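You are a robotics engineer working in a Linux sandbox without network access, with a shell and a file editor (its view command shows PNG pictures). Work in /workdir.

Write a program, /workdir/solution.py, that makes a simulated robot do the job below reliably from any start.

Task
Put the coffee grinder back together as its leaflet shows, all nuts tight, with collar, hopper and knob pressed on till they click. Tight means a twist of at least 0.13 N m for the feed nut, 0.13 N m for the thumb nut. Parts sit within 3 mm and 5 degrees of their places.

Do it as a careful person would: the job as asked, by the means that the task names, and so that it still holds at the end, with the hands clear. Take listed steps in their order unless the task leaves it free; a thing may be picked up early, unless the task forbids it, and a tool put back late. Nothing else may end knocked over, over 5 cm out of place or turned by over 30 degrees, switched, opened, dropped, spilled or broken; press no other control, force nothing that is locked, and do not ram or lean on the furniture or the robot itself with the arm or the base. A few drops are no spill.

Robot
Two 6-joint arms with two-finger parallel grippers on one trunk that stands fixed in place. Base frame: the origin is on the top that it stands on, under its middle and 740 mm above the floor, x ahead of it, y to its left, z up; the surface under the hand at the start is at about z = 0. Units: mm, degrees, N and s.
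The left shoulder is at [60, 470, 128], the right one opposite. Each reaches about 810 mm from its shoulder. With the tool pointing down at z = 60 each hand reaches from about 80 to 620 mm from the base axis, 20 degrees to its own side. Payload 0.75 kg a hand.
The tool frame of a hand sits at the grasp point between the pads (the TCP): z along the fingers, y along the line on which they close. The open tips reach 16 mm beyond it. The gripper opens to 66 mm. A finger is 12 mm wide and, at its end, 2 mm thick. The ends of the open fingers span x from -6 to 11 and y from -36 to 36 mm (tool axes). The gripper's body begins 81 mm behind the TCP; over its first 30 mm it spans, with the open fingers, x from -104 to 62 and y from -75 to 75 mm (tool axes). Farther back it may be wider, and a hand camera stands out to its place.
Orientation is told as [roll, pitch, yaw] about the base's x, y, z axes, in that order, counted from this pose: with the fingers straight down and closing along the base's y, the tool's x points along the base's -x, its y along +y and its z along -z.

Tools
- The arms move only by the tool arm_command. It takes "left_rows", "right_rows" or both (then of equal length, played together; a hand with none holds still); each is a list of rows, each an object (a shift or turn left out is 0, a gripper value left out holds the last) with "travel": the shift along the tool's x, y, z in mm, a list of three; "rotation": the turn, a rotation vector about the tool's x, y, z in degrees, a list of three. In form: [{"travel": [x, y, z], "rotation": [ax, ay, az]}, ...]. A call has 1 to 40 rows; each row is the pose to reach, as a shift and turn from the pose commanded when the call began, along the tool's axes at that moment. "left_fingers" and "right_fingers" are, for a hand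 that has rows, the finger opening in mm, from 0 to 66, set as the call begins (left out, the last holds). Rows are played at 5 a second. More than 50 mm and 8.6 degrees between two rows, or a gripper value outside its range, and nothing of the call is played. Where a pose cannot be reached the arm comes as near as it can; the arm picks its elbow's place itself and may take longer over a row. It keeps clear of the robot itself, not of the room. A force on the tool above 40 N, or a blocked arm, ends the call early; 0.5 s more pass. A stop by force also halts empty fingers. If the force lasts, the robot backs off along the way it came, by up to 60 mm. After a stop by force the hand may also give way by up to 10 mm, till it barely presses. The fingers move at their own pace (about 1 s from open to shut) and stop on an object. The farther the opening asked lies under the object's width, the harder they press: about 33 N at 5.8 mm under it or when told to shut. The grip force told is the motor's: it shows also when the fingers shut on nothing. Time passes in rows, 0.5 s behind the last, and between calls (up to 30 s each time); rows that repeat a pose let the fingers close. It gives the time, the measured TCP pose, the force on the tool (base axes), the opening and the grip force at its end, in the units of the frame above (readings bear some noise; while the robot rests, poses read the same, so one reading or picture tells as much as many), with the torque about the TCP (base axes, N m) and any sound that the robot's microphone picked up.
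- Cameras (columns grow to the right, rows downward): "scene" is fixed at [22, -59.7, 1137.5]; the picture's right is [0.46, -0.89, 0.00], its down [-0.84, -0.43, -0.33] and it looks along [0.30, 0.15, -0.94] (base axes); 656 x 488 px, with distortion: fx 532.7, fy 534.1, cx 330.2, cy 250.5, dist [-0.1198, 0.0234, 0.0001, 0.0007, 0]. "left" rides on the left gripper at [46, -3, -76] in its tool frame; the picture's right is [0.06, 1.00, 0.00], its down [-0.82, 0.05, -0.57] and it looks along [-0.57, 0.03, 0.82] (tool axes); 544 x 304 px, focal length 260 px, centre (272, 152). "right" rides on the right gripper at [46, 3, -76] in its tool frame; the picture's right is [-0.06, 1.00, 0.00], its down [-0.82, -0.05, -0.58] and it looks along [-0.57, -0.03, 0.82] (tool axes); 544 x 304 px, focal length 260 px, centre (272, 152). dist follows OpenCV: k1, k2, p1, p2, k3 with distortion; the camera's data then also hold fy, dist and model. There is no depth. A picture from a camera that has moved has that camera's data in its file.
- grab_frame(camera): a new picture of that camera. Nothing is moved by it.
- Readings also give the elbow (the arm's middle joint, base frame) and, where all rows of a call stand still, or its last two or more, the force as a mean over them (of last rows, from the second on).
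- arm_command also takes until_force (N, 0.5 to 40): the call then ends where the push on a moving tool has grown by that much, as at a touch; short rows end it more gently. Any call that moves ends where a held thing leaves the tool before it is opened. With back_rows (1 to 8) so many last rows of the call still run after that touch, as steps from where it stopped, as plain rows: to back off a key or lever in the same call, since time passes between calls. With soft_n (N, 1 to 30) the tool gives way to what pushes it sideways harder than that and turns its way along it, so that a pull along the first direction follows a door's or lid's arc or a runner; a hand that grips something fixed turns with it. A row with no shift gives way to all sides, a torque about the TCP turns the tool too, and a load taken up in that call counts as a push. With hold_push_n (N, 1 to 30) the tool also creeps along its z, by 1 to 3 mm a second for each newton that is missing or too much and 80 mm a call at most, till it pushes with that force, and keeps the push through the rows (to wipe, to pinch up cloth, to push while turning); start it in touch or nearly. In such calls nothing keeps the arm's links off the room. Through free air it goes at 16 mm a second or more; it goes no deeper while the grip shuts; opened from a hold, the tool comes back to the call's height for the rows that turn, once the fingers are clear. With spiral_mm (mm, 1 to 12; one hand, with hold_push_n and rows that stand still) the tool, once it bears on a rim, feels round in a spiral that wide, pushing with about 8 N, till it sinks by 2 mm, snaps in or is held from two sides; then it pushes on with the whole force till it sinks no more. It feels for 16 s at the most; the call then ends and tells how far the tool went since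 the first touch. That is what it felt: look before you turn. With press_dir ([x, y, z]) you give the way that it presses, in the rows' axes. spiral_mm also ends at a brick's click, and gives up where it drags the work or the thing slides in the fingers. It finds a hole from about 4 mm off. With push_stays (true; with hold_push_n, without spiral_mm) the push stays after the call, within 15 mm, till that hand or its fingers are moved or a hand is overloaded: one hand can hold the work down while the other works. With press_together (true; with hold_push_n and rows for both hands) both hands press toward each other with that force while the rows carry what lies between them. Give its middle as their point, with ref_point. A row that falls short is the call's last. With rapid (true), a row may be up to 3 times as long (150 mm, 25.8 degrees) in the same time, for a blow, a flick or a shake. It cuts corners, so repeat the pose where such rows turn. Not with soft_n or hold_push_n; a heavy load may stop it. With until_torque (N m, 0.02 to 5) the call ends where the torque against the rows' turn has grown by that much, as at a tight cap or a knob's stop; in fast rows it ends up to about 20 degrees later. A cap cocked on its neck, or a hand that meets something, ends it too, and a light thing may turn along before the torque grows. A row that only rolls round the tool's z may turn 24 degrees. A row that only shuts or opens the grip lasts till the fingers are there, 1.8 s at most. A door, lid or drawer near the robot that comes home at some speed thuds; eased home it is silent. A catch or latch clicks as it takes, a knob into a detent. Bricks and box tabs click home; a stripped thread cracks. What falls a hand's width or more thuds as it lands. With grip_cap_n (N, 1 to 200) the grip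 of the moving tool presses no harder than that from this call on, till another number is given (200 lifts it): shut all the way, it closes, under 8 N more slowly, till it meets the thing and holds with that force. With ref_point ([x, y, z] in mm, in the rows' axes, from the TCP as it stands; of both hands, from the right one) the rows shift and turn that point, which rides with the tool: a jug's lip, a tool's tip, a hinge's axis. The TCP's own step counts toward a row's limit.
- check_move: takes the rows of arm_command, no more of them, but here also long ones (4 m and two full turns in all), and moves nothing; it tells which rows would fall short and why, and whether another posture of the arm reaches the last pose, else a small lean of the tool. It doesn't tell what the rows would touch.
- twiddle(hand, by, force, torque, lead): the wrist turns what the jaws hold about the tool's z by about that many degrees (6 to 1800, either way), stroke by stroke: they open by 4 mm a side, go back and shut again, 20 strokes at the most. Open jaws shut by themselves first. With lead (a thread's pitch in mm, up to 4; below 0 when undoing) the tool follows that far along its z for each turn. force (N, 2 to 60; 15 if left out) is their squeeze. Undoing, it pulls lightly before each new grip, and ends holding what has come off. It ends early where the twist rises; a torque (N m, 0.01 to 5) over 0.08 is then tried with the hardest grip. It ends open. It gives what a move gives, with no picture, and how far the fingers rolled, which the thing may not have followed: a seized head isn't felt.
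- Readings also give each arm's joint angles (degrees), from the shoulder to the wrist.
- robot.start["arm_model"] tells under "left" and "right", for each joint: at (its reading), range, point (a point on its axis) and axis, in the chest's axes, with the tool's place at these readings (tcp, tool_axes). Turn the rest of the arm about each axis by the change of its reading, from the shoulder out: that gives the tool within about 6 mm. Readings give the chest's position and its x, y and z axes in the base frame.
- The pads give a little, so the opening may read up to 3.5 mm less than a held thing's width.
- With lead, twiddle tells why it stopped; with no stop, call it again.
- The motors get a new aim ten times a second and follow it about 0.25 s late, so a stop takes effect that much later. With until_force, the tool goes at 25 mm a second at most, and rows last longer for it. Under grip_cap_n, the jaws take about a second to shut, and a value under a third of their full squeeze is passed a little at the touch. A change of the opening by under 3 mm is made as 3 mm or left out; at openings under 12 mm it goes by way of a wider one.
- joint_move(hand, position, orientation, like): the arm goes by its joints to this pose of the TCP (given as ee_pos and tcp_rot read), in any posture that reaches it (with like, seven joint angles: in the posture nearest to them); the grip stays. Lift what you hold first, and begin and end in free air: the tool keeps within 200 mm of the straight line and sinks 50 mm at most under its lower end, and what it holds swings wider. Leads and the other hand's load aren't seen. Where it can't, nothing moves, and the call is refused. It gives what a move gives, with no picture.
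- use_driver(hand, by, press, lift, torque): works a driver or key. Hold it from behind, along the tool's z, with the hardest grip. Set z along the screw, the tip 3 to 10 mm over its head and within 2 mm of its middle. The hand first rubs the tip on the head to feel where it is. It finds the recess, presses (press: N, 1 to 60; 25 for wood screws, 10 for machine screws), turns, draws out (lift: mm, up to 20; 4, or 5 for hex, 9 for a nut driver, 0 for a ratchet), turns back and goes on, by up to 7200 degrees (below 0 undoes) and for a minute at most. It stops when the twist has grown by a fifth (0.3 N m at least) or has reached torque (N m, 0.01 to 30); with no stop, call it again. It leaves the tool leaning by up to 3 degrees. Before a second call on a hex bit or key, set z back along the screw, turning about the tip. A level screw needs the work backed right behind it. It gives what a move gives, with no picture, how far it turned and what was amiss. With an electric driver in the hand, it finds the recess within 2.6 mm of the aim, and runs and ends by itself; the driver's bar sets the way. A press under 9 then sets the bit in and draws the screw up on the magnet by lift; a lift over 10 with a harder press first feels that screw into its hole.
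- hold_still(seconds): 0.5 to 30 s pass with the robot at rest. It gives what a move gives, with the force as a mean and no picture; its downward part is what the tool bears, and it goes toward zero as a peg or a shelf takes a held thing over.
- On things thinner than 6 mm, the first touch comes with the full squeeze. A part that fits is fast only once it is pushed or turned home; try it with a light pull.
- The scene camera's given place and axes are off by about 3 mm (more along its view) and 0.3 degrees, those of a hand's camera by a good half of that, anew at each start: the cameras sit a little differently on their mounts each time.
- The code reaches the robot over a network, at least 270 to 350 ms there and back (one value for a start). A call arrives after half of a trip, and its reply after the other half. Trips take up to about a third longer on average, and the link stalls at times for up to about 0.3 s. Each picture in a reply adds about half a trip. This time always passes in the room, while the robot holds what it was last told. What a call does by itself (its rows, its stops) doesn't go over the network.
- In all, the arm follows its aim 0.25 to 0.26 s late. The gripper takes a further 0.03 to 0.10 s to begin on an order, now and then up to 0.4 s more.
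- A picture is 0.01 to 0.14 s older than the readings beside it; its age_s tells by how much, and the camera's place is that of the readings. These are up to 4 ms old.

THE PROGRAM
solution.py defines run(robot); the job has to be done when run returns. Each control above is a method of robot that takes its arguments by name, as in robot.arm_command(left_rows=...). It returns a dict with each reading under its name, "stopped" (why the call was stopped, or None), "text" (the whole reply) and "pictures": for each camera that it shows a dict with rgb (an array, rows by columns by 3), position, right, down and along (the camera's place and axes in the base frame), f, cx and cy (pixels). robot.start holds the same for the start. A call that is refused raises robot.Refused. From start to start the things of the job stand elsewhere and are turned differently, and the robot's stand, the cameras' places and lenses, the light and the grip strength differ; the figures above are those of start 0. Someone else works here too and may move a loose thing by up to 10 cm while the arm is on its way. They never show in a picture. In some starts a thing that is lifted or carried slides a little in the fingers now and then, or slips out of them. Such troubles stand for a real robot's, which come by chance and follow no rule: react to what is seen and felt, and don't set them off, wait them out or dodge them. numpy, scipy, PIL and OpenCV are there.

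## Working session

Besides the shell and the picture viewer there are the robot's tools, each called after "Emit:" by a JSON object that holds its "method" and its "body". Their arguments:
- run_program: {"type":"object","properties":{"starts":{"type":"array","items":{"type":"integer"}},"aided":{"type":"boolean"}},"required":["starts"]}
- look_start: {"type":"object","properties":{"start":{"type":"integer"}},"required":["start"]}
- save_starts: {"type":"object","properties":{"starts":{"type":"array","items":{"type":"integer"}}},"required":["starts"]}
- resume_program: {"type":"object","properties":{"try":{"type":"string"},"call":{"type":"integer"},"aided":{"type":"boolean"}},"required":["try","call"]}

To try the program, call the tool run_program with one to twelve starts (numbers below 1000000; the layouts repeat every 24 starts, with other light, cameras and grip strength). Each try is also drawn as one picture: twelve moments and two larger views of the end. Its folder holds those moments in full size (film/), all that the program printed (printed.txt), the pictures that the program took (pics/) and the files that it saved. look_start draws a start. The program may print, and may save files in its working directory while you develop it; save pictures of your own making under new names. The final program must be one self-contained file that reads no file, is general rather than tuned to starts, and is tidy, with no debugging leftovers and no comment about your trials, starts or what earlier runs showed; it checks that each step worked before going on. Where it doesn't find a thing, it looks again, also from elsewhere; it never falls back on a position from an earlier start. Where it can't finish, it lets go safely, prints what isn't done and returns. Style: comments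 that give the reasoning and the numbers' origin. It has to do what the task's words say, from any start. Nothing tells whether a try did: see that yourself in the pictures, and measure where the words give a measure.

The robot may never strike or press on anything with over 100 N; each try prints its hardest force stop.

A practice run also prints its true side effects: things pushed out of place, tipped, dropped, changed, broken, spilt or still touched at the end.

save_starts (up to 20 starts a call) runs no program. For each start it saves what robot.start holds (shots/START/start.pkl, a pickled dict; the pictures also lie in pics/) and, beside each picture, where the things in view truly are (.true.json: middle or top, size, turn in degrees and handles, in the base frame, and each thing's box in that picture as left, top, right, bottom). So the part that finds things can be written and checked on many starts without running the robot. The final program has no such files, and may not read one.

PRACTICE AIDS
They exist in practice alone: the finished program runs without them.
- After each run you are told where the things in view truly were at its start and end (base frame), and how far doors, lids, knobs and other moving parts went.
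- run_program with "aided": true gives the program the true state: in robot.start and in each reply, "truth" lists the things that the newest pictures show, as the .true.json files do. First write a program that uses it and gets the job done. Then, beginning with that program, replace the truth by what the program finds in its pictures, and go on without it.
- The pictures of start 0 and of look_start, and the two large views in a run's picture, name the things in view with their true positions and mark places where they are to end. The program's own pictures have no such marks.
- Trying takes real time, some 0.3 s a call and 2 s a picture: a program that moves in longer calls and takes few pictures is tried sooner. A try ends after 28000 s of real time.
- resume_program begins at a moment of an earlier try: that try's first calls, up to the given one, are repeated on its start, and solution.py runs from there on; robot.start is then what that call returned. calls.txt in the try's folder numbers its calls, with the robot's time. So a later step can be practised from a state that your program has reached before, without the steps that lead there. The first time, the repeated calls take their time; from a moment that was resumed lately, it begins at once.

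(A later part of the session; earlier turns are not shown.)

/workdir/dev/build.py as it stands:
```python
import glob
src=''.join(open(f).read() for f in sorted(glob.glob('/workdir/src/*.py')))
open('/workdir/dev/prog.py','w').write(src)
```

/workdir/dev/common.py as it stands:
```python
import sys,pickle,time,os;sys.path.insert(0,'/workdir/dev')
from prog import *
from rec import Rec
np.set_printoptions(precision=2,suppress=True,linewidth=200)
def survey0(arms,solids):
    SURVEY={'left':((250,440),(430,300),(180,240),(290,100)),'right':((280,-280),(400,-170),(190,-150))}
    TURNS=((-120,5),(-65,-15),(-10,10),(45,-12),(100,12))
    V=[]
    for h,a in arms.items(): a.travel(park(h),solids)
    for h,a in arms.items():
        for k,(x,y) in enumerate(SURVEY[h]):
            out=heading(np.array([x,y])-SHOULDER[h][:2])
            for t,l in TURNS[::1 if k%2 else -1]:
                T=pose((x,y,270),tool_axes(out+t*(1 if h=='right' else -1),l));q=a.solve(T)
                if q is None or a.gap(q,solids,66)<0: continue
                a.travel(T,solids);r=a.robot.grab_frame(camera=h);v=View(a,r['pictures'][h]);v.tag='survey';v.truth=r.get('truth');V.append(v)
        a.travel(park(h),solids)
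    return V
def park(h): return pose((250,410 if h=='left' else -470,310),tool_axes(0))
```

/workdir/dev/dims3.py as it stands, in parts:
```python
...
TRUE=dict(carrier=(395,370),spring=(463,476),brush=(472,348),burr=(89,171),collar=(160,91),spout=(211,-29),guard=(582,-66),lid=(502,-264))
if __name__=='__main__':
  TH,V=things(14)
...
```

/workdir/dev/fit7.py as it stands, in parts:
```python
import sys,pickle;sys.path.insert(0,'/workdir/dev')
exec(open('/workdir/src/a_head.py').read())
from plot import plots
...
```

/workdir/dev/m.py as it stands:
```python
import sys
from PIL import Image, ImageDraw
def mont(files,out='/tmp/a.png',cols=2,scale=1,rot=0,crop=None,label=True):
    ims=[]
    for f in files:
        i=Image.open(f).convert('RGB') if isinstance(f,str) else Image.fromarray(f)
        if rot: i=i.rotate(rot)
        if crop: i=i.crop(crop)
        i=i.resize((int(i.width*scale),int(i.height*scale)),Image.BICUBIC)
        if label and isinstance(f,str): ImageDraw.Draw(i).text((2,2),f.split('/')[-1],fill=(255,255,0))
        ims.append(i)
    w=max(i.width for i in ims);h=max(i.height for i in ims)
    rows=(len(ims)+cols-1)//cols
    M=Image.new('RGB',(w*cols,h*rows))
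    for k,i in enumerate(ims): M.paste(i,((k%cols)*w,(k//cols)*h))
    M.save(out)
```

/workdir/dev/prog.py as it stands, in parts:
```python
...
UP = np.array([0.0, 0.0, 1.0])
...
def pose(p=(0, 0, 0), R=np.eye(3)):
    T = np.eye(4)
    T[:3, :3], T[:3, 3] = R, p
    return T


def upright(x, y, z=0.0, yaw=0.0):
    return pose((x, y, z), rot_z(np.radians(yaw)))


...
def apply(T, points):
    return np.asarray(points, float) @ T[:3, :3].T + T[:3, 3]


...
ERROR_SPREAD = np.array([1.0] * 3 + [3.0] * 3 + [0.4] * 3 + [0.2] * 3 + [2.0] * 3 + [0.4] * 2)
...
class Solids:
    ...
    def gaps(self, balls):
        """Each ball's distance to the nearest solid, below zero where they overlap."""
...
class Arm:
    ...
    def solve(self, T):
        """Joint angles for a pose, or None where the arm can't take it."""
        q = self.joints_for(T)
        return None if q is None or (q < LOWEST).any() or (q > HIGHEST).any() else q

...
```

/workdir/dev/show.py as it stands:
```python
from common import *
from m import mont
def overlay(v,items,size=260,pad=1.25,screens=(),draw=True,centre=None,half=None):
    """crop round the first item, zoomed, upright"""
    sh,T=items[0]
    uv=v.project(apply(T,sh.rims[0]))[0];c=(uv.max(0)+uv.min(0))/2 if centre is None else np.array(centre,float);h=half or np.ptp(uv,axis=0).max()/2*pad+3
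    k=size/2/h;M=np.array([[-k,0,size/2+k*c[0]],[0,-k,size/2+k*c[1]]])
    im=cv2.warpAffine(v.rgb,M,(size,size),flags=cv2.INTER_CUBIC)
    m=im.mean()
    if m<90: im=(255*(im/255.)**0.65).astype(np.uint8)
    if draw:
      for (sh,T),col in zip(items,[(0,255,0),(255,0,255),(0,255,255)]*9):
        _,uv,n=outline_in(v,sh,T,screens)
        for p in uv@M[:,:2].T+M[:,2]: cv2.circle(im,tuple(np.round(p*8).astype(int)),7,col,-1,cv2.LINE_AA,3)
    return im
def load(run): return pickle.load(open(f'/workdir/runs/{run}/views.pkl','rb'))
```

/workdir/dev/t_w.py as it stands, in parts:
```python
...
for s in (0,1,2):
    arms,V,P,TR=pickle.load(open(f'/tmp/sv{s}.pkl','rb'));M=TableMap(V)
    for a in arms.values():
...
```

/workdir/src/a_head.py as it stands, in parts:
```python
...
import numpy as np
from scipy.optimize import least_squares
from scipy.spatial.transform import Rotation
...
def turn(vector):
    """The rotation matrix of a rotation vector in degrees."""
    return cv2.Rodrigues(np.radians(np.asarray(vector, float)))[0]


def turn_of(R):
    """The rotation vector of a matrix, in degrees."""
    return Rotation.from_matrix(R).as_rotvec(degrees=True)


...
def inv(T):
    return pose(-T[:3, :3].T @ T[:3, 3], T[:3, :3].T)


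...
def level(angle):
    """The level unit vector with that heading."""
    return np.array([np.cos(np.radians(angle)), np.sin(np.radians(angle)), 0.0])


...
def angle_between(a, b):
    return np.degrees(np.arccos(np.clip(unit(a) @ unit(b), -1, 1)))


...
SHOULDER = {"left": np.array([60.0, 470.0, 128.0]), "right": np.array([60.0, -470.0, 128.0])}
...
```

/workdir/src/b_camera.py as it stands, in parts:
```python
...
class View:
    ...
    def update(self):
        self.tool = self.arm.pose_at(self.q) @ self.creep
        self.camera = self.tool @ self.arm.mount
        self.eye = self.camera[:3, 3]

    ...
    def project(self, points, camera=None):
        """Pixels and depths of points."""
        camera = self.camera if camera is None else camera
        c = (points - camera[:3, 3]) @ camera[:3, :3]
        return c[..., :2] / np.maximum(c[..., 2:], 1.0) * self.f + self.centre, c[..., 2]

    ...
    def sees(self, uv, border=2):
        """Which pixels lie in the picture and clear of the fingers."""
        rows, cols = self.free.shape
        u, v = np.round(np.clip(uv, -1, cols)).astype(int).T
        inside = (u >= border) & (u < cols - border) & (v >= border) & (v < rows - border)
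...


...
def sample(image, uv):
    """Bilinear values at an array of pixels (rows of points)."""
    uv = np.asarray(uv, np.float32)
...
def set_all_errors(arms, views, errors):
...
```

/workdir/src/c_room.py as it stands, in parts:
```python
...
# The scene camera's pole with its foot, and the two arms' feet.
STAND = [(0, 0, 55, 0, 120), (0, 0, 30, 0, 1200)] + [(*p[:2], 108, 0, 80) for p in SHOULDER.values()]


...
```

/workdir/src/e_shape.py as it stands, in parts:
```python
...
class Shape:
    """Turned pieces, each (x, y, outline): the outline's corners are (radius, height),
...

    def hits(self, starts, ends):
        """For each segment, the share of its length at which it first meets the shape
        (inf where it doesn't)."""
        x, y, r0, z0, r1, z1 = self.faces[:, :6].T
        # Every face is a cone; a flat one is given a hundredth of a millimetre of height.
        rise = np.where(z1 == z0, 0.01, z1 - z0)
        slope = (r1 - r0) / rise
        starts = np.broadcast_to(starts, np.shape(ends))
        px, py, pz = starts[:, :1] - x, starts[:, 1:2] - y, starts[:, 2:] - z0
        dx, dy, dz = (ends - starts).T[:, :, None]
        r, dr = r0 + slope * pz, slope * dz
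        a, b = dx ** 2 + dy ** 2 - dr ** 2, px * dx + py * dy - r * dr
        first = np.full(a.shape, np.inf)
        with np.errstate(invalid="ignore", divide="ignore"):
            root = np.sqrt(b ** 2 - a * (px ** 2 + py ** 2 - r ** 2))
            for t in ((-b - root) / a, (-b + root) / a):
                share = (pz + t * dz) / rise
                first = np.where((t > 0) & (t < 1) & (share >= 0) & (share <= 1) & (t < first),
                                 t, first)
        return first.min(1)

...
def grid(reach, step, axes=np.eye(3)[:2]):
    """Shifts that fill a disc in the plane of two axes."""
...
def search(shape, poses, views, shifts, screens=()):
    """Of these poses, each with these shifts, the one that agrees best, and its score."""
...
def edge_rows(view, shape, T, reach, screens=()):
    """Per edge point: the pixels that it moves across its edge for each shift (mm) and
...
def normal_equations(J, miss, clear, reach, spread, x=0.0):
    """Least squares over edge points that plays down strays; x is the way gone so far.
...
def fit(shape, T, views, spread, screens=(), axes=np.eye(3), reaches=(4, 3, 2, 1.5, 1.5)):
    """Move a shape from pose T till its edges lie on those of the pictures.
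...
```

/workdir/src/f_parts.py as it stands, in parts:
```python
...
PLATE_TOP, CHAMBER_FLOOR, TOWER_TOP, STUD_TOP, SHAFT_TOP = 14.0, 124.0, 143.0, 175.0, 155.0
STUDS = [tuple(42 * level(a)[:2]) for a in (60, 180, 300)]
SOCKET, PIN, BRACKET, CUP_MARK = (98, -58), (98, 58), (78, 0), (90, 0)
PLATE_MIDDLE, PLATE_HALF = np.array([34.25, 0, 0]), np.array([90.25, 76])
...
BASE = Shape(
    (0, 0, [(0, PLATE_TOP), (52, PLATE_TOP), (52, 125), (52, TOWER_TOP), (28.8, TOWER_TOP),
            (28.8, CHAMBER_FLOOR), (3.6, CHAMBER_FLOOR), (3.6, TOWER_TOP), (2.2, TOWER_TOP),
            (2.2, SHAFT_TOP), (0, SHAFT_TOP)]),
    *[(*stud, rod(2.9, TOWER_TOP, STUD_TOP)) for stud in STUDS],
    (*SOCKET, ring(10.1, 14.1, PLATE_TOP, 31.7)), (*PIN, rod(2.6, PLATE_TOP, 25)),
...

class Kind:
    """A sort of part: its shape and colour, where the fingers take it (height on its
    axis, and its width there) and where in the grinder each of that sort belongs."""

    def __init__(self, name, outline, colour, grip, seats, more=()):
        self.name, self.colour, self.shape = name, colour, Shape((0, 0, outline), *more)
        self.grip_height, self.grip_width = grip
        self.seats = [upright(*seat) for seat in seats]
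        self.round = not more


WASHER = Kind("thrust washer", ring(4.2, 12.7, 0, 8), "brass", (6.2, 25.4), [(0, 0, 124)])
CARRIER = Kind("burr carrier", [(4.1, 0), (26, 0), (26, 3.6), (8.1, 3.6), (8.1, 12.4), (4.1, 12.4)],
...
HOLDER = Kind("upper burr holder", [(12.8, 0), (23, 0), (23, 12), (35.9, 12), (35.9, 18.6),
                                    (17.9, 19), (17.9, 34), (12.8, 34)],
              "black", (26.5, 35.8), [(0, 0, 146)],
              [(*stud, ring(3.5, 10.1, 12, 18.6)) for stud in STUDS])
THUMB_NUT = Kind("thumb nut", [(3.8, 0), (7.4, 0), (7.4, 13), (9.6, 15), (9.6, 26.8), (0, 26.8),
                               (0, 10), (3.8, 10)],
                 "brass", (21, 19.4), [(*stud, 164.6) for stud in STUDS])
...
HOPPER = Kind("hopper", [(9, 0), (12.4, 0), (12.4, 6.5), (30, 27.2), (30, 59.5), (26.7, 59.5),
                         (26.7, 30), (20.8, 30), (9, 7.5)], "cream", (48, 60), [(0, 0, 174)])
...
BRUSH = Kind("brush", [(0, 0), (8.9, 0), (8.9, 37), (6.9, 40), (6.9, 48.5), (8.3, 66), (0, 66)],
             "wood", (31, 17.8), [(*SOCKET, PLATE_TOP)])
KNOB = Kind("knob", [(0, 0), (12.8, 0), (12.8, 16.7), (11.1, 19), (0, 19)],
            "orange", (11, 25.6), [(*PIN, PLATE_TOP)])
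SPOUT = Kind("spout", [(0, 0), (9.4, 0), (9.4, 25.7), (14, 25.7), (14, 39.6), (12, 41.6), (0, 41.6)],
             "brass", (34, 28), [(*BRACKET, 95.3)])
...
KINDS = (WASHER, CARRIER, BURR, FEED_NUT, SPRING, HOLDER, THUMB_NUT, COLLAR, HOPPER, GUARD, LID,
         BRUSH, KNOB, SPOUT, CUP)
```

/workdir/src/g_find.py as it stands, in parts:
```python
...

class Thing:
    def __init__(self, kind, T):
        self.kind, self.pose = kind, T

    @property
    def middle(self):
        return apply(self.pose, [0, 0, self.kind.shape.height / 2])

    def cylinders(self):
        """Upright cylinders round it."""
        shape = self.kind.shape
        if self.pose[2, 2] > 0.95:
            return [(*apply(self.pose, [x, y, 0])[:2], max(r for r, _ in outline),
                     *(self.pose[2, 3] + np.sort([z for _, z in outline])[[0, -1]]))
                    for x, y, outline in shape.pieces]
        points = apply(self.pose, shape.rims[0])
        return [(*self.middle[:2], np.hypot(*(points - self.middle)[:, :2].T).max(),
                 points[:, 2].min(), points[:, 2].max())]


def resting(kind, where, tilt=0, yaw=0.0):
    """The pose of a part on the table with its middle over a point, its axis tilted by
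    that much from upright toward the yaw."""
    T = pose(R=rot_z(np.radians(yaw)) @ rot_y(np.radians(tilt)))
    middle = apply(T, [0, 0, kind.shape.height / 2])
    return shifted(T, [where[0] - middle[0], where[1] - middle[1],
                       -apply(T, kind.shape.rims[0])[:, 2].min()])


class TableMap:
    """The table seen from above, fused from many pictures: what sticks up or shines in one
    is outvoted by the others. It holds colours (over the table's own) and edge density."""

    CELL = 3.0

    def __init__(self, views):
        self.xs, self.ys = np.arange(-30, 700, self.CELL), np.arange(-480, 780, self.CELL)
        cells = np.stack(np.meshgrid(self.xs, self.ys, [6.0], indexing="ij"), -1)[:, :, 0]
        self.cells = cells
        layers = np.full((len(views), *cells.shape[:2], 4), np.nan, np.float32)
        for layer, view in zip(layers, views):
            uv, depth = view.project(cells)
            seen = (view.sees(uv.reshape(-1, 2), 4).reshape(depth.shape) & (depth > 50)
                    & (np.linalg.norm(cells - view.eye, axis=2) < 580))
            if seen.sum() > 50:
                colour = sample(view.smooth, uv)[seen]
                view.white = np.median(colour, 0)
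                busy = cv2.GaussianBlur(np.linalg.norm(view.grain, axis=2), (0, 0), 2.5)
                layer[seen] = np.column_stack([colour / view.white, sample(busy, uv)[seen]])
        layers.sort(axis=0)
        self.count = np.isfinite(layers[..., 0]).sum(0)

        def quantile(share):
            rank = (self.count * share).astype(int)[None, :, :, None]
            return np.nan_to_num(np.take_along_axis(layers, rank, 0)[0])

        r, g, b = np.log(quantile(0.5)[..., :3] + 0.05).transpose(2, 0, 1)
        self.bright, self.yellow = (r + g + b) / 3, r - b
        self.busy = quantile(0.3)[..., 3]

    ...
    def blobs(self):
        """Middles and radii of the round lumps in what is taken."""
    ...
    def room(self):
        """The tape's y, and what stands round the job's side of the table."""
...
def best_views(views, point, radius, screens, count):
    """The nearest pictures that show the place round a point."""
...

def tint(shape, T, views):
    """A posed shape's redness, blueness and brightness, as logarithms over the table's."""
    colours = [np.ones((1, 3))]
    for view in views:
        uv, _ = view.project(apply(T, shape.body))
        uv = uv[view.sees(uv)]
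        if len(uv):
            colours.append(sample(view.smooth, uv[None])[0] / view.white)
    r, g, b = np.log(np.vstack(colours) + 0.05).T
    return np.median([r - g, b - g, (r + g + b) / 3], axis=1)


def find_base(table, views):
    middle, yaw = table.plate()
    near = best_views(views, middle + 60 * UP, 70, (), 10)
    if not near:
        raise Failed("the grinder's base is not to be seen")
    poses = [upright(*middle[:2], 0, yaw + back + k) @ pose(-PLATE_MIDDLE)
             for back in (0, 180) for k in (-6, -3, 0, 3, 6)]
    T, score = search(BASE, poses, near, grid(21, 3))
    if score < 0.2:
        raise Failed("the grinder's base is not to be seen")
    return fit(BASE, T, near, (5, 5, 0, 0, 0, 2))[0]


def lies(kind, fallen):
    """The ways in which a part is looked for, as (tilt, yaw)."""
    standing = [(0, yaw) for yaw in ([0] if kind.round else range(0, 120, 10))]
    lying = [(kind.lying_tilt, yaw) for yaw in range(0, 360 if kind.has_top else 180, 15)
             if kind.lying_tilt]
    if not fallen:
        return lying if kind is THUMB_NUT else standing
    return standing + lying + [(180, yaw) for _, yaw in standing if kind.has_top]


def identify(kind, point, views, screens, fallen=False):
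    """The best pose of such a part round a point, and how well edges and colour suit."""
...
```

```bash
cd /workdir; python - <<'E'
s=open('src/f_parts.py').read()
a=s.index('class Kind:');b=s.index('WASHER = ')
s=s[:a]+'''# Redness, blueness and brightness, as logarithms over the table's; measured.
COLOURS = {"brass": (0.2, -0.75, -0.4), "red": (0.85, -0.07, -0.4), "steel": (0, 0.02, -0.1),
           "black": (0, 0.02, -0.8), "blue": (-0.23, 0.38, -0.55), "cream": (0.05, -0.11, -0.1),
           "wood": (0.22, -0.19, -0.55), "orange": (0.6, -0.69, -0.33)}


class Kind:
    """A sort of part: its shape and colour, where the fingers take it (height on its
    axis, and its width there) and where in the grinder each of that sort belongs."""

    def __init__(self, name, outline, colour, grip, seats, more=()):
        self.name, self.colour = name, np.array(COLOURS[colour])
        hue = self.colour[:2] if np.linalg.norm(self.colour[:2]) > 0.25 else None
        self.shape = Shape((0, 0, outline), *more, hue=hue)
        self.grip_height, self.grip_width = grip
        self.seats = [upright(*seat) for seat in seats]
        self.round = not more
        self.rests = self.find_rests()

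    def find_rests(self):
        """The tilts (0 upright, 180 upside down) at which it stays lying: where its centre
        of mass is lower than at the tilts round about."""
        corners = np.array(self.shape.pieces[0][2], float)
        inside = np.array([(r, z) for r in np.arange(0.25, 36, 0.5) for z in np.arange(0.25, 70, 0.5)
                           if cv2.pointPolygonTest(corners.astype(np.float32), (r, z), False) > 0])
        self.centre = np.average(inside[:, 1], weights=inside[:, 0])
        t = np.radians(np.arange(-1, 182))[:, None]
        high = (corners[:, 0] * np.abs(np.sin(t)) + (self.centre - corners[:, 1]) * np.cos(t)).max(1)
        return np.flatnonzero((high[1:-1] < high[:-2]) & (high[1:-1] < high[2:])).tolist()


'''+s[b:]
open('src/f_parts.py','w').write(s)

s=open('src/g_find.py').read()
s=s.replace('''                view.white = np.median(colour, 0)
''','''                white = np.median(colour, 0)
''').replace("colour / view.white, sample(busy","colour / white, sample(busy")
a=s.index('def tint(');b=s.index('def find_base')
s=s[:a]+'''def off_colour(kind, T, views):
    """How far a part's pixels are from its colour; 1 is as far as light and gleam take them."""
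    colours = [np.ones((1, 3))]
    for view in views:
        uv, _ = view.project(apply(T, kind.shape.body))
        uv = uv[view.sees(uv)]
        if len(uv):
            colours.append(sample(view.smooth, uv[None])[0] / view.arm.white)
    r, g, b = np.log(np.vstack(colours) + 0.05).T
    off = np.median([r - g, b - g, (r + g + b) / 3], axis=1) - kind.colour
    return np.hypot(np.hypot(*off[:2]) / (0.04 + 0.25 * np.hypot(*kind.colour[:2])), off[2] / 0.4)


'''+s[b:]
a=s.index('def lies(')
s=s[:a]+'''def identify(kind, point, tilts, views, screens):
    """The best pose of such a part round a point, and how well edges and colour suit."""
    shape = kind.shape
    # The map is that of the table's level, so a tall thing's lump lies off its foot.
    shifts = grid(8 + 0.3 * shape.height, 1.5 if shape.radius < 20 else 2)
    poses = [resting(kind, point, tilt, yaw) for tilt in tilts
             for yaw in (range(0, 360, 15) if tilt % 180 else [0] if kind.round else range(0, 120, 10))]
    T, score = search(shape, poses, views, shifts, screens)
    return T, score - 0.2 * max(off_colour(kind, T, views) - 1, 0)


def find_parts(lumps, wanted, views, screens, fallen=False):
    """Share the lumps out among the wanted kinds, the best matches first."""
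    matches = []
    for point, radius in lumps:
        near = best_views(views, point + 5 * UP, 0.7 * radius, screens, 6)
        for kind in set(wanted) if near else ():
            # Blur and shadow make a lump about 8 mm wider than its thing.
            if fallen or abs(radius - 8 - kind.shape.radius) < 7 + 0.25 * kind.shape.height:
                tilts = kind.rests if fallen else [90] if kind is THUMB_NUT else [0]
                T, score = identify(kind, point, tilts, near, screens)
                matches.append((score, Thing(kind, T)))
    found, wanted = [], list(wanted)
    for score, thing in sorted(matches, key=lambda m: -m[0]):
        apart = all(np.linalg.norm((thing.middle - other.middle)[:2])
                    > 0.7 * (thing.kind.shape.radius + other.kind.shape.radius) for other in found)
        thing.score = score
        if score > 0.25 and apart and thing.kind in wanted:
            wanted.remove(thing.kind)
            found.append(thing)
    find_parts.matches = matches
    return found
'''
open('src/g_find.py','w').write(s)
E
python dev/build.py; cd dev; cat > t_det.py <<'E'
from show import *
NAMES={'bean hopper':HOPPER,'speed knob':KNOB,'grounds spout':SPOUT,'cleaning brush':BRUSH};NAMES.update({k.name:k for k in KINDS})
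if __name__=='__main__':
  if '0' in sys.argv: print({k.name:(k.rests,round(k.centre,1)) for k in KINDS})
  for s in map(int,sys.argv[1:]):
    arms,V,P,TR=pickle.load(open(f'/tmp/sv{s}.pkl','rb'));t=time.time()
    for a in arms.values(): a.white=np.median([np.median(v.rgb[v.free>0],0) for v in V if v.arm is a],0)
    M=TableMap(V);tape,S=M.room();B=find_base(M,V)
    S=S+Solids([],[(B@pose(PLATE_MIDDLE),(*PLATE_HALF,14))])
    L=[(p,r) for p,r in M.blobs() if S.gaps(np.array([[*p,0]]))[0]>5 and p[1]>tape-60]
    F=find_parts(L,[k for k in KINDS for _ in k.seats],V,[(BASE,B)])
    print(s,len(L),len(F),round(time.time()-t))
    for f in sorted(F,key=lambda f:KINDS.index(f.kind)):
        d=min([np.linalg.norm(f.middle[:2]-o['centre'][:2]) for o in TR if NAMES.get(o['name']) is f.kind]+[999])
        riv=max([(sc,o.kind.name) for sc,o in find_parts.matches if o.kind is not f.kind and np.linalg.norm(o.middle[:2]-f.middle[:2])<20]+[(0,'')])
        oth=max([sc for sc,o in find_parts.matches if o.kind is f.kind and min(np.linalg.norm(o.middle[:2]-g.middle[:2]) for g in F if g.kind is f.kind)>20]+[0])
        if 9<d<999 or f.score-max(riv[0],oth)<.2 or f.score<.45: print('   ',f.kind.name,round(f.score,2),round(d),'rival',round(riv[0],2),riv[1],'elsewhere',round(oth,2))
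    pickle.dump((arms,V,B,[(KINDS.index(f.kind),f.pose) for f in F],TR),open(f'/tmp/fd{s}.pkl','wb'))
E
export OMP_NUM_THREADS=1; python t_det.py 0 1 2 3 > /tmp/o1 & python t_det.py 6 7 9 12 > /tmp/o2; wait; cat /tmp/o1 /tmp/o2
```

```text
{'thrust washer': ([0, 90, 180], np.float64(4.0)), 'burr carrier': ([0, 90, 180], np.float64(2.7)), 'lower burr': ([0, 90, 180], np.float64(3.9)), 'feed nut': ([0, 96, 180], np.float64(11.2)), 'die spring': ([0, 90, 180], np.float64(7.2)), 'upper burr holder': ([0, 90, 180], np.float64(14.4)), 'thumb nut': ([0, 82, 90, 180], np.float64(16.0)), 'grind collar': ([0, 90, 180], np.float64(6.2)), 'hopper': ([0, 57, 90, 180], np.float64(31.0)), 'bean guard': ([0, 137, 180], np.float64(3.7)), 'hopper lid': ([0, 90, 142, 180], np.float64(9.0)), 'brush': ([0, 90, 180], np.float64(30.2)), 'knob': ([0, 90, 127, 180], np.float64(9.3)), 'spout': ([0, 80, 180], np.float64(24.6)), 'dosing cup': ([0, 90, 180], np.float64(17.7))}
0 45 19 38
    lower burr 0.6 2 rival 0.45 bean guard elsewhere 0.3
    upper burr holder 0.57 12 rival 0.09 dosing cup elsewhere 0
    thumb nut 0.51 3 rival 0.31 thrust washer elsewhere 0.36
    thumb nut 0.43 3 rival 0.34 thrust washer elsewhere 0.36
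    bean guard 0.68 2 rival 0.29 lower burr elsewhere 0.55
1 44 19 36
    lower burr 0.42 4 rival 0.43 bean guard elsewhere 0.35
    die spring 0.37 8 rival 0.03 dosing cup elsewhere 0
    upper burr holder 0.5 13 rival 0.07 dosing cup elsewhere 0
    thumb nut 0.44 4 rival 0.25 thrust washer elsewhere 0.34
    thumb nut 0.43 4 rival 0.29 thrust washer elsewhere 0.34
    thumb nut 0.41 3 rival 0.26 lower burr elsewhere 0.34
    bean guard 0.52 3 rival 0.28 lower burr elsewhere 0.43
2 54 19 47
    thrust washer 0.5 2 rival 0.13 dosing cup elsewhere 0.34
    lower burr 0.56 1 rival 0.47 bean guard elsewhere 0.3
    thumb nut 0.45 5 rival 0.31 thrust washer elsewhere 0.24
    thumb nut 0.34 1 rival 0.15 bean guard elsewhere 0.24
    bean guard 0.65 3 rival 0.25 dosing cup elsewhere 0.47
3 46 19 37
    lower burr 0.53 4 rival 0.46 bean guard elsewhere 0.35
    thumb nut 0.46 7 rival 0.34 thrust washer elsewhere 0.36
    thumb nut 0.43 9 rival 0.15 thrust washer elsewhere 0.36
    thumb nut 0.41 8 rival 0.37 thrust washer elsewhere 0.36
    bean guard 0.64 9 rival 0.35 lower burr elsewhere 0.46
6 40 19 35
    lower burr 0.57 3 rival 0.46 bean guard elsewhere 0.34
    feed nut 0.53 4 rival 0.09 dosing cup elsewhere 0.33
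    upper burr holder 0.59 12 rival 0.11 dosing cup elsewhere 0
    thumb nut 0.43 5 rival 0.28 thrust washer elsewhere 0.29
    thumb nut 0.36 7 rival 0.26 thrust washer elsewhere 0.29
    thumb nut 0.34 5 rival 0.27 thrust washer elsewhere 0.29
    bean guard 0.57 7 rival 0.31 lower burr elsewhere 0.46
7 36 19 31
    thrust washer 0.62 3 rival 0.11 dosing cup elsewhere 0.42
    lower burr 0.58 3 rival 0.47 bean guard elsewhere 0.33
    upper burr holder 0.57 13 rival 0.1 dosing cup elsewhere 0
    thumb nut 0.47 5 rival 0.29 thrust washer elsewhere 0.23
    bean guard 0.62 2 rival 0.33 lower burr elsewhere 0.47
9 42 19 36
    lower burr 0.6 7 rival 0.44 bean guard elsewhere 0.41
    upper burr holder 0.49 14 rival 0.03 dosing cup elsewhere 0
    thumb nut 0.52 6 rival 0.36 thrust washer elsewhere 0.31
    thumb nut 0.45 6 rival 0.23 thrust washer elsewhere 0.31
12 49 19 44
    lower burr 0.61 2 rival 0.46 bean guard elsewhere 0.33
    upper burr holder 0.49 9 rival 0  elsewhere 0.02
    thumb nut 0.39 1 rival 0.22 thrust washer elsewhere 0.31
    thumb nut 0.34 1 rival 0.24 lower burr elsewhere 0.31
```

```bash
cd /workdir; python - <<'E'
s=open('src/g_find.py').read()
a=s.index('def find_parts(')
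s=s[:a]+'''def find_parts(table, lumps, wanted, views, screens, fallen=False):
    """Share the lumps out among the wanted kinds so that they match best in sum."""
    sites = []  # per place, each kind's (score, pose) there
    for point, radius in lumps:
        near = best_views(views, point + 5 * UP, 0.7 * radius, screens, 6)
        hues = table.hue[np.linalg.norm(table.cells - point, axis=2) < radius]
        for kind in dict.fromkeys(wanted) if near else ():
            shape = kind.shape
            # Blur and shadow make a lump about 8 mm wider than its thing.
            suits = fallen or abs(radius - 8 - shape.radius) < 7 + 0.25 * shape.height
            if suits and (shape.hue is None or (hues @ shape.hue).max() > 0.15 * shape.hue @ shape.hue):
                tilts = kind.rests if fallen else [90] if kind is THUMB_NUT else [0]
                T, score = identify(kind, point, tilts, near, screens)
                if score > 0.25:
                    sites.append((score, Thing(kind, T)))
    # Matches that overlap are rivals for one place, that of the best of them.
    places, scores, things = [], np.zeros((len(sites) + 1, len(wanted))), {}
    for score, thing in sorted(sites, key=lambda m: -m[0]):
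        row = next((i for i, other in enumerate(places) if thing.overlaps(other)), len(places))
        if row == len(places):
            places.append(thing)
        for column, kind in enumerate(wanted):
            if kind is thing.kind and score > scores[row, column]:
                scores[row, column], things[row, column] = score, thing
    return [things[pair] for pair in zip(*linear_sum_assignment(-scores)) if pair in things]


def refine(arms, views, base, things):
    """Better the arms' errors, and the things' poses with them, from the edges of things
    whose shapes are known and which rest on the table."""
    items = [base] + things
    own = len(ERROR_SPREAD)
    spread = np.tile(ERROR_SPREAD, len(arms))
    x = np.concatenate([arm.errors for arm in arms])
    for reach in (4, 3, 2, 1.5, 1.5):
        slopes = []
        for nudge in 1e-3 * np.eye(own):
            set_all_errors(arms, views, x + np.tile(nudge, len(arms)))
            slopes.append([view.camera for view in views])
        set_all_errors(arms, views, x)
        # The unknowns: the errors, then each thing's shift in x and y and its turn about z.
        H = np.diag(np.r_[spread, np.full(3 * len(items), 20.0)] ** -2.0)
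        g = np.r_[-x / spread ** 2, np.zeros(3 * len(items))]
        for view, nudged in zip(views, np.swapaxes(slopes, 0, 1)):
            moves = nudged @ inv(view.camera)
            first = own * arms.index(view.arm)
            for k, item in enumerate(items):
                at = item.pose[:3, 3]
                if np.linalg.norm(view.eye - at) > 480:
                    continue
                rows = edge_rows(view, item.shape, item.pose, reach, [base.screen] if k else [])
                if len(rows) < 15 or rows[:, 7].mean() < 0.4:
                    continue
                h, b, _ = normal_equations(rows[:, :6], *rows[:, 6:].T, reach, np.repeat([1.5, 0.3], 3))
                # However sharp, a picture is no surer than the arm's pose: 0.3 mm, 0.08 degrees.
                damp = np.linalg.inv(np.eye(6) / 3 + h * np.repeat([0.3, 0.08], 3) ** 2)
                h, b = damp @ h, damp @ b
                M = np.zeros((6, len(g)))
                M[:3, first:first + own] = -(moves[:, :3] @ np.r_[at, 1] - at).T / 1e-3
                M[3:, first:first + own] = -turn_of(moves[:, :3, :3]).T / 1e-3
                M[[0, 1, 5], len(x) + 3 * k + np.arange(3)] = 1
                weight = 1 / (1 + b @ np.linalg.solve(h + 0.01 * np.eye(6), b) / 12)
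                H += weight * M.T @ h @ M
                g += weight * M.T @ b
        step = np.linalg.solve(H, g)
        x = x + step[:len(x)]
        for item, (dx, dy, yaw) in zip(items, step[len(x):].reshape(-1, 3)):
            item.pose = pose(item.pose[:3, 3] + [dx, dy, 0], turn(yaw * UP) @ item.pose[:3, :3])
    set_all_errors(arms, views, x)
'''
s=s.replace('''        self.bright, self.yellow = (r + g + b) / 3, r - b
''','''        self.bright, self.yellow, self.hue = (r + g + b) / 3, r - b, np.dstack([r - g, b - g])
''')
a=s.index('class Thing:');b=s.index('def resting(')
s=s[:a]+'''class Thing:
    """A part somewhere in the room."""

    def __init__(self, kind, T):
        self.kind, self.shape, self.pose = kind, kind.shape, T

    @property
    def middle(self):
        return apply(self.pose, [0, 0, self.shape.height / 2])

    @property
    def tilt(self):
        return angle_between(self.pose[:3, 2], UP)

    @property
    def screen(self):
        return self.shape, self.pose

    def overlaps(self, other):
        return (np.linalg.norm((self.middle - other.middle)[:2])
                < 0.8 * (self.shape.radius + other.shape.radius))

    def cylinders(self):
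        """Upright cylinders round it."""
        if self.tilt < 10:
            return self.shape.cylinders(self.pose)
        points = apply(self.pose, self.shape.rims[0])
        return [(*self.middle[:2], np.hypot(*(points - self.middle)[:, :2].T).max(),
                 points[:, 2].min(), points[:, 2].max())]


class Grinder:
    """The base with what has been put on it; the parts' poses are in its own frame."""

    def __init__(self, T):
        self.pose, self.parts, self.shape = T, [], BASE

    @property
    def screen(self):
        return self.shape, self.pose

    def add(self, part):
        self.parts.append(part)
        x, y, z = part.pose[:3, 3]
        pieces = [(x + dx, y + dy, np.add(outline, [0, z])) for dx, dy, outline in part.shape.pieces]
        self.shape = Shape(*self.shape.pieces, *pieces, lines=BASE.lines)

    def solids(self, T=None):
        T = self.pose if T is None else T
        cylinders = [(*apply(T, [x, y, 0])[:2], *rest) for x, y, *rest in BASE_CYLINDERS]
        for part in self.parts:
            cylinders += part.shape.cylinders(T @ part.pose)
        return Solids(cylinders, [(T @ pose(PLATE_MIDDLE), (*PLATE_HALF, PLATE_TOP))])


'''+s[b:]
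s=s.replace("    return fit(BASE, T, near, (5, 5, 0, 0, 0, 2))[0]","    return Grinder(fit(BASE, T, near, (5, 5, 0, 0, 0, 2))[0])")
open('src/g_find.py','w').write(s)

s=open('src/a_head.py').read()
s=s.replace("import least_squares","import least_squares, linear_sum_assignment")
open('src/a_head.py','w').write(s)

s=open('src/e_shape.py').read()
s=s.replace('''    def hits(self, starts, ends):''','''    def cylinders(self, T):
        """Upright cylinders round the shape as it stands: one for each outer face."""
        return [(*apply(T, [x, y, 0])[:2], max(r0, r1), T[2, 3] + z0, T[2, 3] + z1)
                for x, y, r0, z0, r1, z1, nr, _ in self.faces if nr > 0]

    def hits(self, starts, ends):''')
open('src/e_shape.py','w').write(s)

s=open('src/f_parts.py').read()
s=s.replace('''

# Redness,''','''
# The base as an obstacle: the chamber's wall is a ring of posts, and so is the socket's.
BASE_CYLINDERS = (
    [(0, 0, 52, 0, CHAMBER_FLOOR), (0, 0, 3.6, 0, SHAFT_TOP), (*SOCKET, 14.1, 0, 31.7),
     (*PIN, 2.6, 0, 25), (*BRACKET, 17, 113, 121), (52, 0, 11, 110, 138)]
    + [(*40.4 * level(a)[:2], 11.6, 0, TOWER_TOP) for a in range(0, 360, 15)]
    + [(*stud, 2.9, 0, STUD_TOP) for stud in STUDS])

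# Redness,''').replace("a ring of posts, and so is the socket's.","a ring of posts.")
open('src/f_parts.py','w').write(s)
s=open('src/c_room.py').read()
s=s.replace('''STAND = [(0, 0, 55, 0, 120), (0, 0, 30, 0, 1200)] + [(*p[:2], 108, 0, 80) for p in SHOULDER.values()]''','''STAND = [(0, 0, 55, 0, 120), (0, 0, 30, 0, 1200)] + [
    (*p[:2], radius, 0, top) for p in SHOULDER.values() for radius, top in ((108, 80), (65, 170))]''')
open('src/c_room.py','w').write(s)
E
python dev/build.py; cd dev; cat > t_det.py <<'E'
from show import *
NAMES={'bean hopper':HOPPER,'speed knob':KNOB,'grounds spout':SPOUT,'cleaning brush':BRUSH};NAMES.update({k.name:k for k in KINDS})
def resid(F,TR):
    A=[];B=[]
    for f in F:
        c=[o['centre'][:2] for o in TR if NAMES.get(o['name']) is f.kind and np.linalg.norm(f.middle[:2]-o['centre'][:2])<15]
        if c and f.kind is not HOLDER: A.append(f.middle[:2]);B.append(c[0])
    A=np.array(A);B=np.array(B,float);A-=A.mean(0);B-=B.mean(0);u,_,vt=np.linalg.svd(A.T@B);return len(A),np.sqrt(((A@u@vt-B)**2).sum(1).mean()).round(2)
if __name__=='__main__':
  for s in map(int,sys.argv[1:]):
    arms,V,P,TR=pickle.load(open(f'/tmp/sv{s}.pkl','rb'));t=time.time()
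    for a in arms.values(): a.white=np.median([np.median(v.rgb[v.free>0],0) for v in V if v.arm is a],0)
    M=TableMap(V);tape,S=M.room();B=find_base(M,V)
    S=S+B.solids()
    L=[(p,r) for p,r in M.blobs() if S.gaps(np.array([[*p,0]]))[0]>5 and p[1]>tape-60]
    F=find_parts(M,L,[k for k in KINDS for _ in k.seats],V,[B.screen]);t1=time.time()-t
    r0=resid(F,TR);refine(list(arms.values()),V,B,F)
    print(s,len(L),len(F),round(t1),round(time.time()-t-t1),r0,resid(F,TR),'unknown',[(int(p[0]),int(p[1]),int(r)) for p,r in L if r>14 and min(np.linalg.norm(p[:2]-f.middle[:2])-f.shape.radius for f in F)>12])
    o=[]
    for f in sorted(F,key=lambda f:KINDS.index(f.kind)):
        W=best_views(V,f.middle,f.shape.radius,[B.screen],6);T,sh,e=fit(f.shape,f.pose,W,(1,1,2,0,0,3),[B.screen]);o.append(f'{sh:.1f}/{T[2,3]-f.pose[2,3]:.1f}')
    print('   ',*o)
E
export OMP_NUM_THREADS=1; python t_det.py 0 1 2 3 > /tmp/o1 & python t_det.py 6 7 9 12 > /tmp/o2; wait; cat /tmp/o1 /tmp/o2
```

```text
0 45 19 30 2 (15, np.float64(0.94)) (15, np.float64(0.59)) unknown [(684, 555, 104), (696, 264, 45), (669, 177, 34), (690, 177, 33), (684, 375, 27), (699, -273, 18), (639, -273, 18), (570, -273, 18), (585, -273, 18), (600, -273, 18), (615, -273, 18), (663, -273, 18), (264, -273, 17), (210, -273, 17), (225, -273, 17), (387, -273, 17), (402, -273, 17), (417, -273, 17), (432, -273, 17), (447, -273, 17), (462, -273, 17), (477, -273, 17), (492, -273, 17)]
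    0.9/-0.4 0.9/0.0 0.8/0.3 0.7/-0.6 0.7/0.4 0.8/-0.1 0.7/0.8 0.7/-0.3 0.8/-0.2 0.8/-0.0 0.8/-0.4 0.9/0.0 0.8/-0.1 0.9/0.4 0.8/0.2 0.7/-0.5 0.8/0.3 0.8/0.3 0.8/0.3
1 44 19 27 2 (16, np.float64(1.42)) (16, np.float64(0.48)) unknown [(678, 561, 108), (693, 564, 108), (699, 273, 43), (699, 177, 41), (558, -270, 18), (378, -270, 17), (699, -267, 17), (348, -270, 17), (405, -270, 17), (420, -270, 17), (435, -270, 17), (450, -270, 17), (465, -270, 17), (480, -270, 17), (495, -270, 17), (510, -270, 17), (639, -267, 17), (282, -270, 17), (243, -273, 17), (519, 312, 16), (309, -270, 16), (516, 435, 16), (198, -273, 15)]
    0.9/-0.3 0.9/0.0 0.7/-0.2 0.7/-0.4 0.6/0.6 0.6/0.3 0.7/0.5 0.7/-0.3 0.8/-0.3 0.8/-0.2 0.8/-0.3 0.9/0.2 0.8/0.0 0.8/0.1 0.8/0.6 0.7/1.8 0.8/0.2 0.8/0.5 0.7/-1.0
2 54 19 29 2 (16, np.float64(0.93)) (16, np.float64(0.41)) unknown [(681, 591, 70), (699, 261, 41), (645, 141, 32), (579, 120, 20), (699, -279, 18), (633, -276, 18), (546, -276, 17), (393, -276, 17), (576, -276, 17), (297, -276, 17), (318, -276, 17), (333, -276, 17), (348, -276, 17), (363, -276, 17), (420, -276, 17), (435, -276, 17), (450, -276, 17), (465, -276, 17), (480, -276, 17), (495, -276, 17), (510, -276, 17), (510, 174, 15), (264, -276, 15), (198, -273, 15), (213, -273, 15), (228, -273, 15), (555, 135, 14)]
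    0.9/-0.3 0.9/-0.5 0.8/0.1 0.8/-0.7 0.7/0.2 0.6/0.3 0.7/0.4 0.7/-0.3 0.8/-0.2 0.8/-0.8 0.8/-0.2 1.0/0.3 0.9/-0.0 0.9/0.2 0.8/-0.2 0.8/-0.2 0.8/0.1 0.9/0.3 0.8/-0.4
3 46 19 29 2 (17, np.float64(0.84)) (17, np.float64(0.39)) unknown [(699, 486, 126), (699, 168, 88), (3, 582, 23), (699, -330, 19), (288, -324, 18), (519, 243, 17), (384, -327, 17), (615, -330, 17), (513, -327, 17), (195, -324, 17), (210, -324, 17), (225, -324, 17), (240, -324, 17), (255, -324, 17), (333, -327, 17), (348, -327, 17), (414, -327, 17), (429, -327, 17), (444, -327, 17), (459, -327, 17), (474, -327, 17), (489, -327, 17), (519, 267, 16)]
    0.9/-0.7 0.9/-0.2 0.8/-0.1 0.8/-0.6 0.8/0.4 0.8/0.7 0.8/0.6 0.8/-0.5 0.7/-0.3 0.8/-0.2 0.8/0.1 1.0/0.2 0.8/-0.3 0.8/-0.2 0.7/0.1 0.7/-1.1 0.8/-0.1 0.8/0.4 0.7/-0.5
6 40 19 26 2 (17, np.float64(0.79)) (17, np.float64(0.39)) unknown [(699, 69, 95), (699, 204, 47), (699, 303, 26), (39, 588, 22), (96, 585, 20), (507, -321, 18), (573, -321, 18), (588, -321, 18), (603, -321, 18), (618, -321, 18), (633, -321, 18), (648, -321, 18), (663, -321, 18), (678, -321, 18), (693, -321, 18), (534, -321, 18), (225, -321, 17), (333, -321, 17), (525, 174, 17)]
    0.9/-0.2 0.8/-0.3 0.8/0.0 0.8/-1.0 0.7/0.5 0.7/-0.1 0.7/-0.3 0.8/-0.4 0.8/0.1 0.7/0.3 0.7/-1.5 0.9/-1.0 0.8/-0.1 0.8/0.2 0.7/0.7 0.7/1.0 0.8/0.3 0.7/-0.3 0.6/-0.8
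7 36 19 22 2 (15, np.float64(1.22)) (15, np.float64(0.45)) unknown [(699, 192, 71), (699, -279, 20), (453, -279, 18), (372, -276, 17), (249, -279, 17), (432, -279, 17), (408, -279, 17), (297, -276, 17), (327, -276, 17), (525, -279, 17), (201, -276, 17), (354, 177, 14)]
    0.9/0.1 0.9/0.0 0.9/-0.0 0.8/-0.6 0.8/0.5 0.8/0.9 0.8/-0.0 0.8/-0.2 0.8/-0.9 0.9/-0.1 0.9/-0.5 1.0/0.7 0.9/-0.6 0.9/0.4 0.8/0.2 0.8/-1.0 0.9/0.1 0.8/0.4 0.7/0.1
9 42 19 27 2 (17, np.float64(0.88)) (17, np.float64(0.48)) unknown [(699, 189, 87), (699, 258, 66), (18, 585, 19), (699, -318, 18), (486, -321, 18), (501, -321, 18), (516, -321, 18), (531, -321, 18), (210, -321, 17), (225, -321, 17), (240, -321, 17), (255, -321, 17), (270, -321, 17), (390, -321, 17), (405, -321, 17), (420, -321, 17), (435, -321, 17), (594, -318, 17), (609, -318, 17), (624, -318, 17), (639, -318, 17), (654, -318, 17), (516, 291, 14)]
    0.9/0.1 0.8/-0.2 0.8/0.0 0.8/-0.4 0.7/0.6 0.7/0.8 0.7/-0.1 0.7/-0.4 0.8/0.3 0.8/-0.2 0.8/-0.7 0.9/0.2 0.9/0.3 0.9/0.3 0.8/-0.0 0.8/-0.2 0.8/0.5 0.8/0.0 0.7/-0.1
12 49 19 30 2 (18, np.float64(1.51)) (18, np.float64(0.54)) unknown [(699, 594, 53), (699, 279, 32), (699, 495, 24), (678, 495, 24), (552, -180, 19), (528, -180, 18), (378, -180, 18), (393, -180, 18), (597, -183, 18), (612, -183, 18), (627, -183, 18), (642, -183, 18), (657, -183, 18), (672, -183, 18), (519, 408, 18), (450, -180, 17), (225, -177, 17), (240, -177, 17), (255, -177, 17), (480, -180, 17), (192, -174, 16), (519, 270, 15)]
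    0.8/-0.0 0.8/-0.2 0.8/0.2 0.7/0.2 0.6/0.0 0.6/0.5 0.6/0.1 0.7/-0.6 0.8/0.0 0.8/0.1 0.7/-0.0 1.0/-0.1 0.8/-0.7 0.9/0.6 0.7/-0.4 0.7/-0.1 0.8/0.3 0.8/0.6 0.8/-0.1
```

```bash
cd /workdir; ls src; wc -l src/*; head -5 runs/015_start0/calls.txt; tail -3 runs/015_start0/calls.txt; python - <<'E'
import json,glob,numpy as np
for s in range(20):
    for f in glob.glob(f'/workdir/shots/{s}/**/*.true.json',recursive=True):
        d=json.load(open(f));d=d if isinstance(d,list) else d.get('things',d)
        b=[o for o in d if 'base' in o['name'] and 'grinder' in o['name']]
        if b:
            b=b[0];fr=np.radians(b['yaw']-90);t=np.array(b['centre'][:2])-34*np.array([np.cos(fr),np.sin(fr)])
            st=[np.linalg.norm(t+42*np.array([np.cos(fr+a),np.sin(fr+a)])-[60,470]) for a in np.radians([60,180,300])]
            print(s,t.round(),round(b['yaw']-90),round(np.linalg.norm(t-[60,470])),round(max(st)),'right',round(np.linalg.norm(t-[60,-470])));break
E
```

```text
a_head.py
b_camera.py
c_room.py
d_arm.py
e_shape.py
f_parts.py
g_find.py
  149 src/a_head.py
  208 src/b_camera.py
   60 src/c_room.py
  229 src/d_arm.py
  214 src/e_shape.py
   95 src/f_parts.py
  281 src/g_find.py
 1236 total
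1 3.3 s arm_command
2 7.5 s arm_command
3 13.0 s arm_command
4 13.3 s grab_frame
5 17.1 s arm_command
71 152.4 s arm_command
72 152.8 s grab_frame
73 158.2 s arm_command
0 [281.  66.] 1 460 502 right 580
1 [396.  25.] -180 558 584 right 598
2 [432. 104.] -183 522 554 right 684
3 [371.   2.] -185 562 589 right 565
4 [389.  18.] -172 559 582 right 588
5 [329. 148.] -72 420 453 right 675
6 [415.  22.] -184 572 601 right 606
7 [327. 100.] -5 456 498 right 629
8 [317. 135.] 13 422 464 right 658
9 [338.   3.] 7 544 586 right 549
10 [404.  81.] -182 519 549 right 649
11 [390.  30.] -180 550 576 right 599
12 [406. 202.] -181 437 472 right 756
13 [383.  55.] -186 525 555 right 617
14 [423.  86.] -177 529 557 right 664
15 [382.  75.] -178 509 536 right 633
16 [369.  87.] -189 492 524 right 636
17 [393.  31.] -179 551 577 right 601
18 [378. 161.] -92 444 485 right 707
19 [390.  80.] -180 511 539 right 641
```

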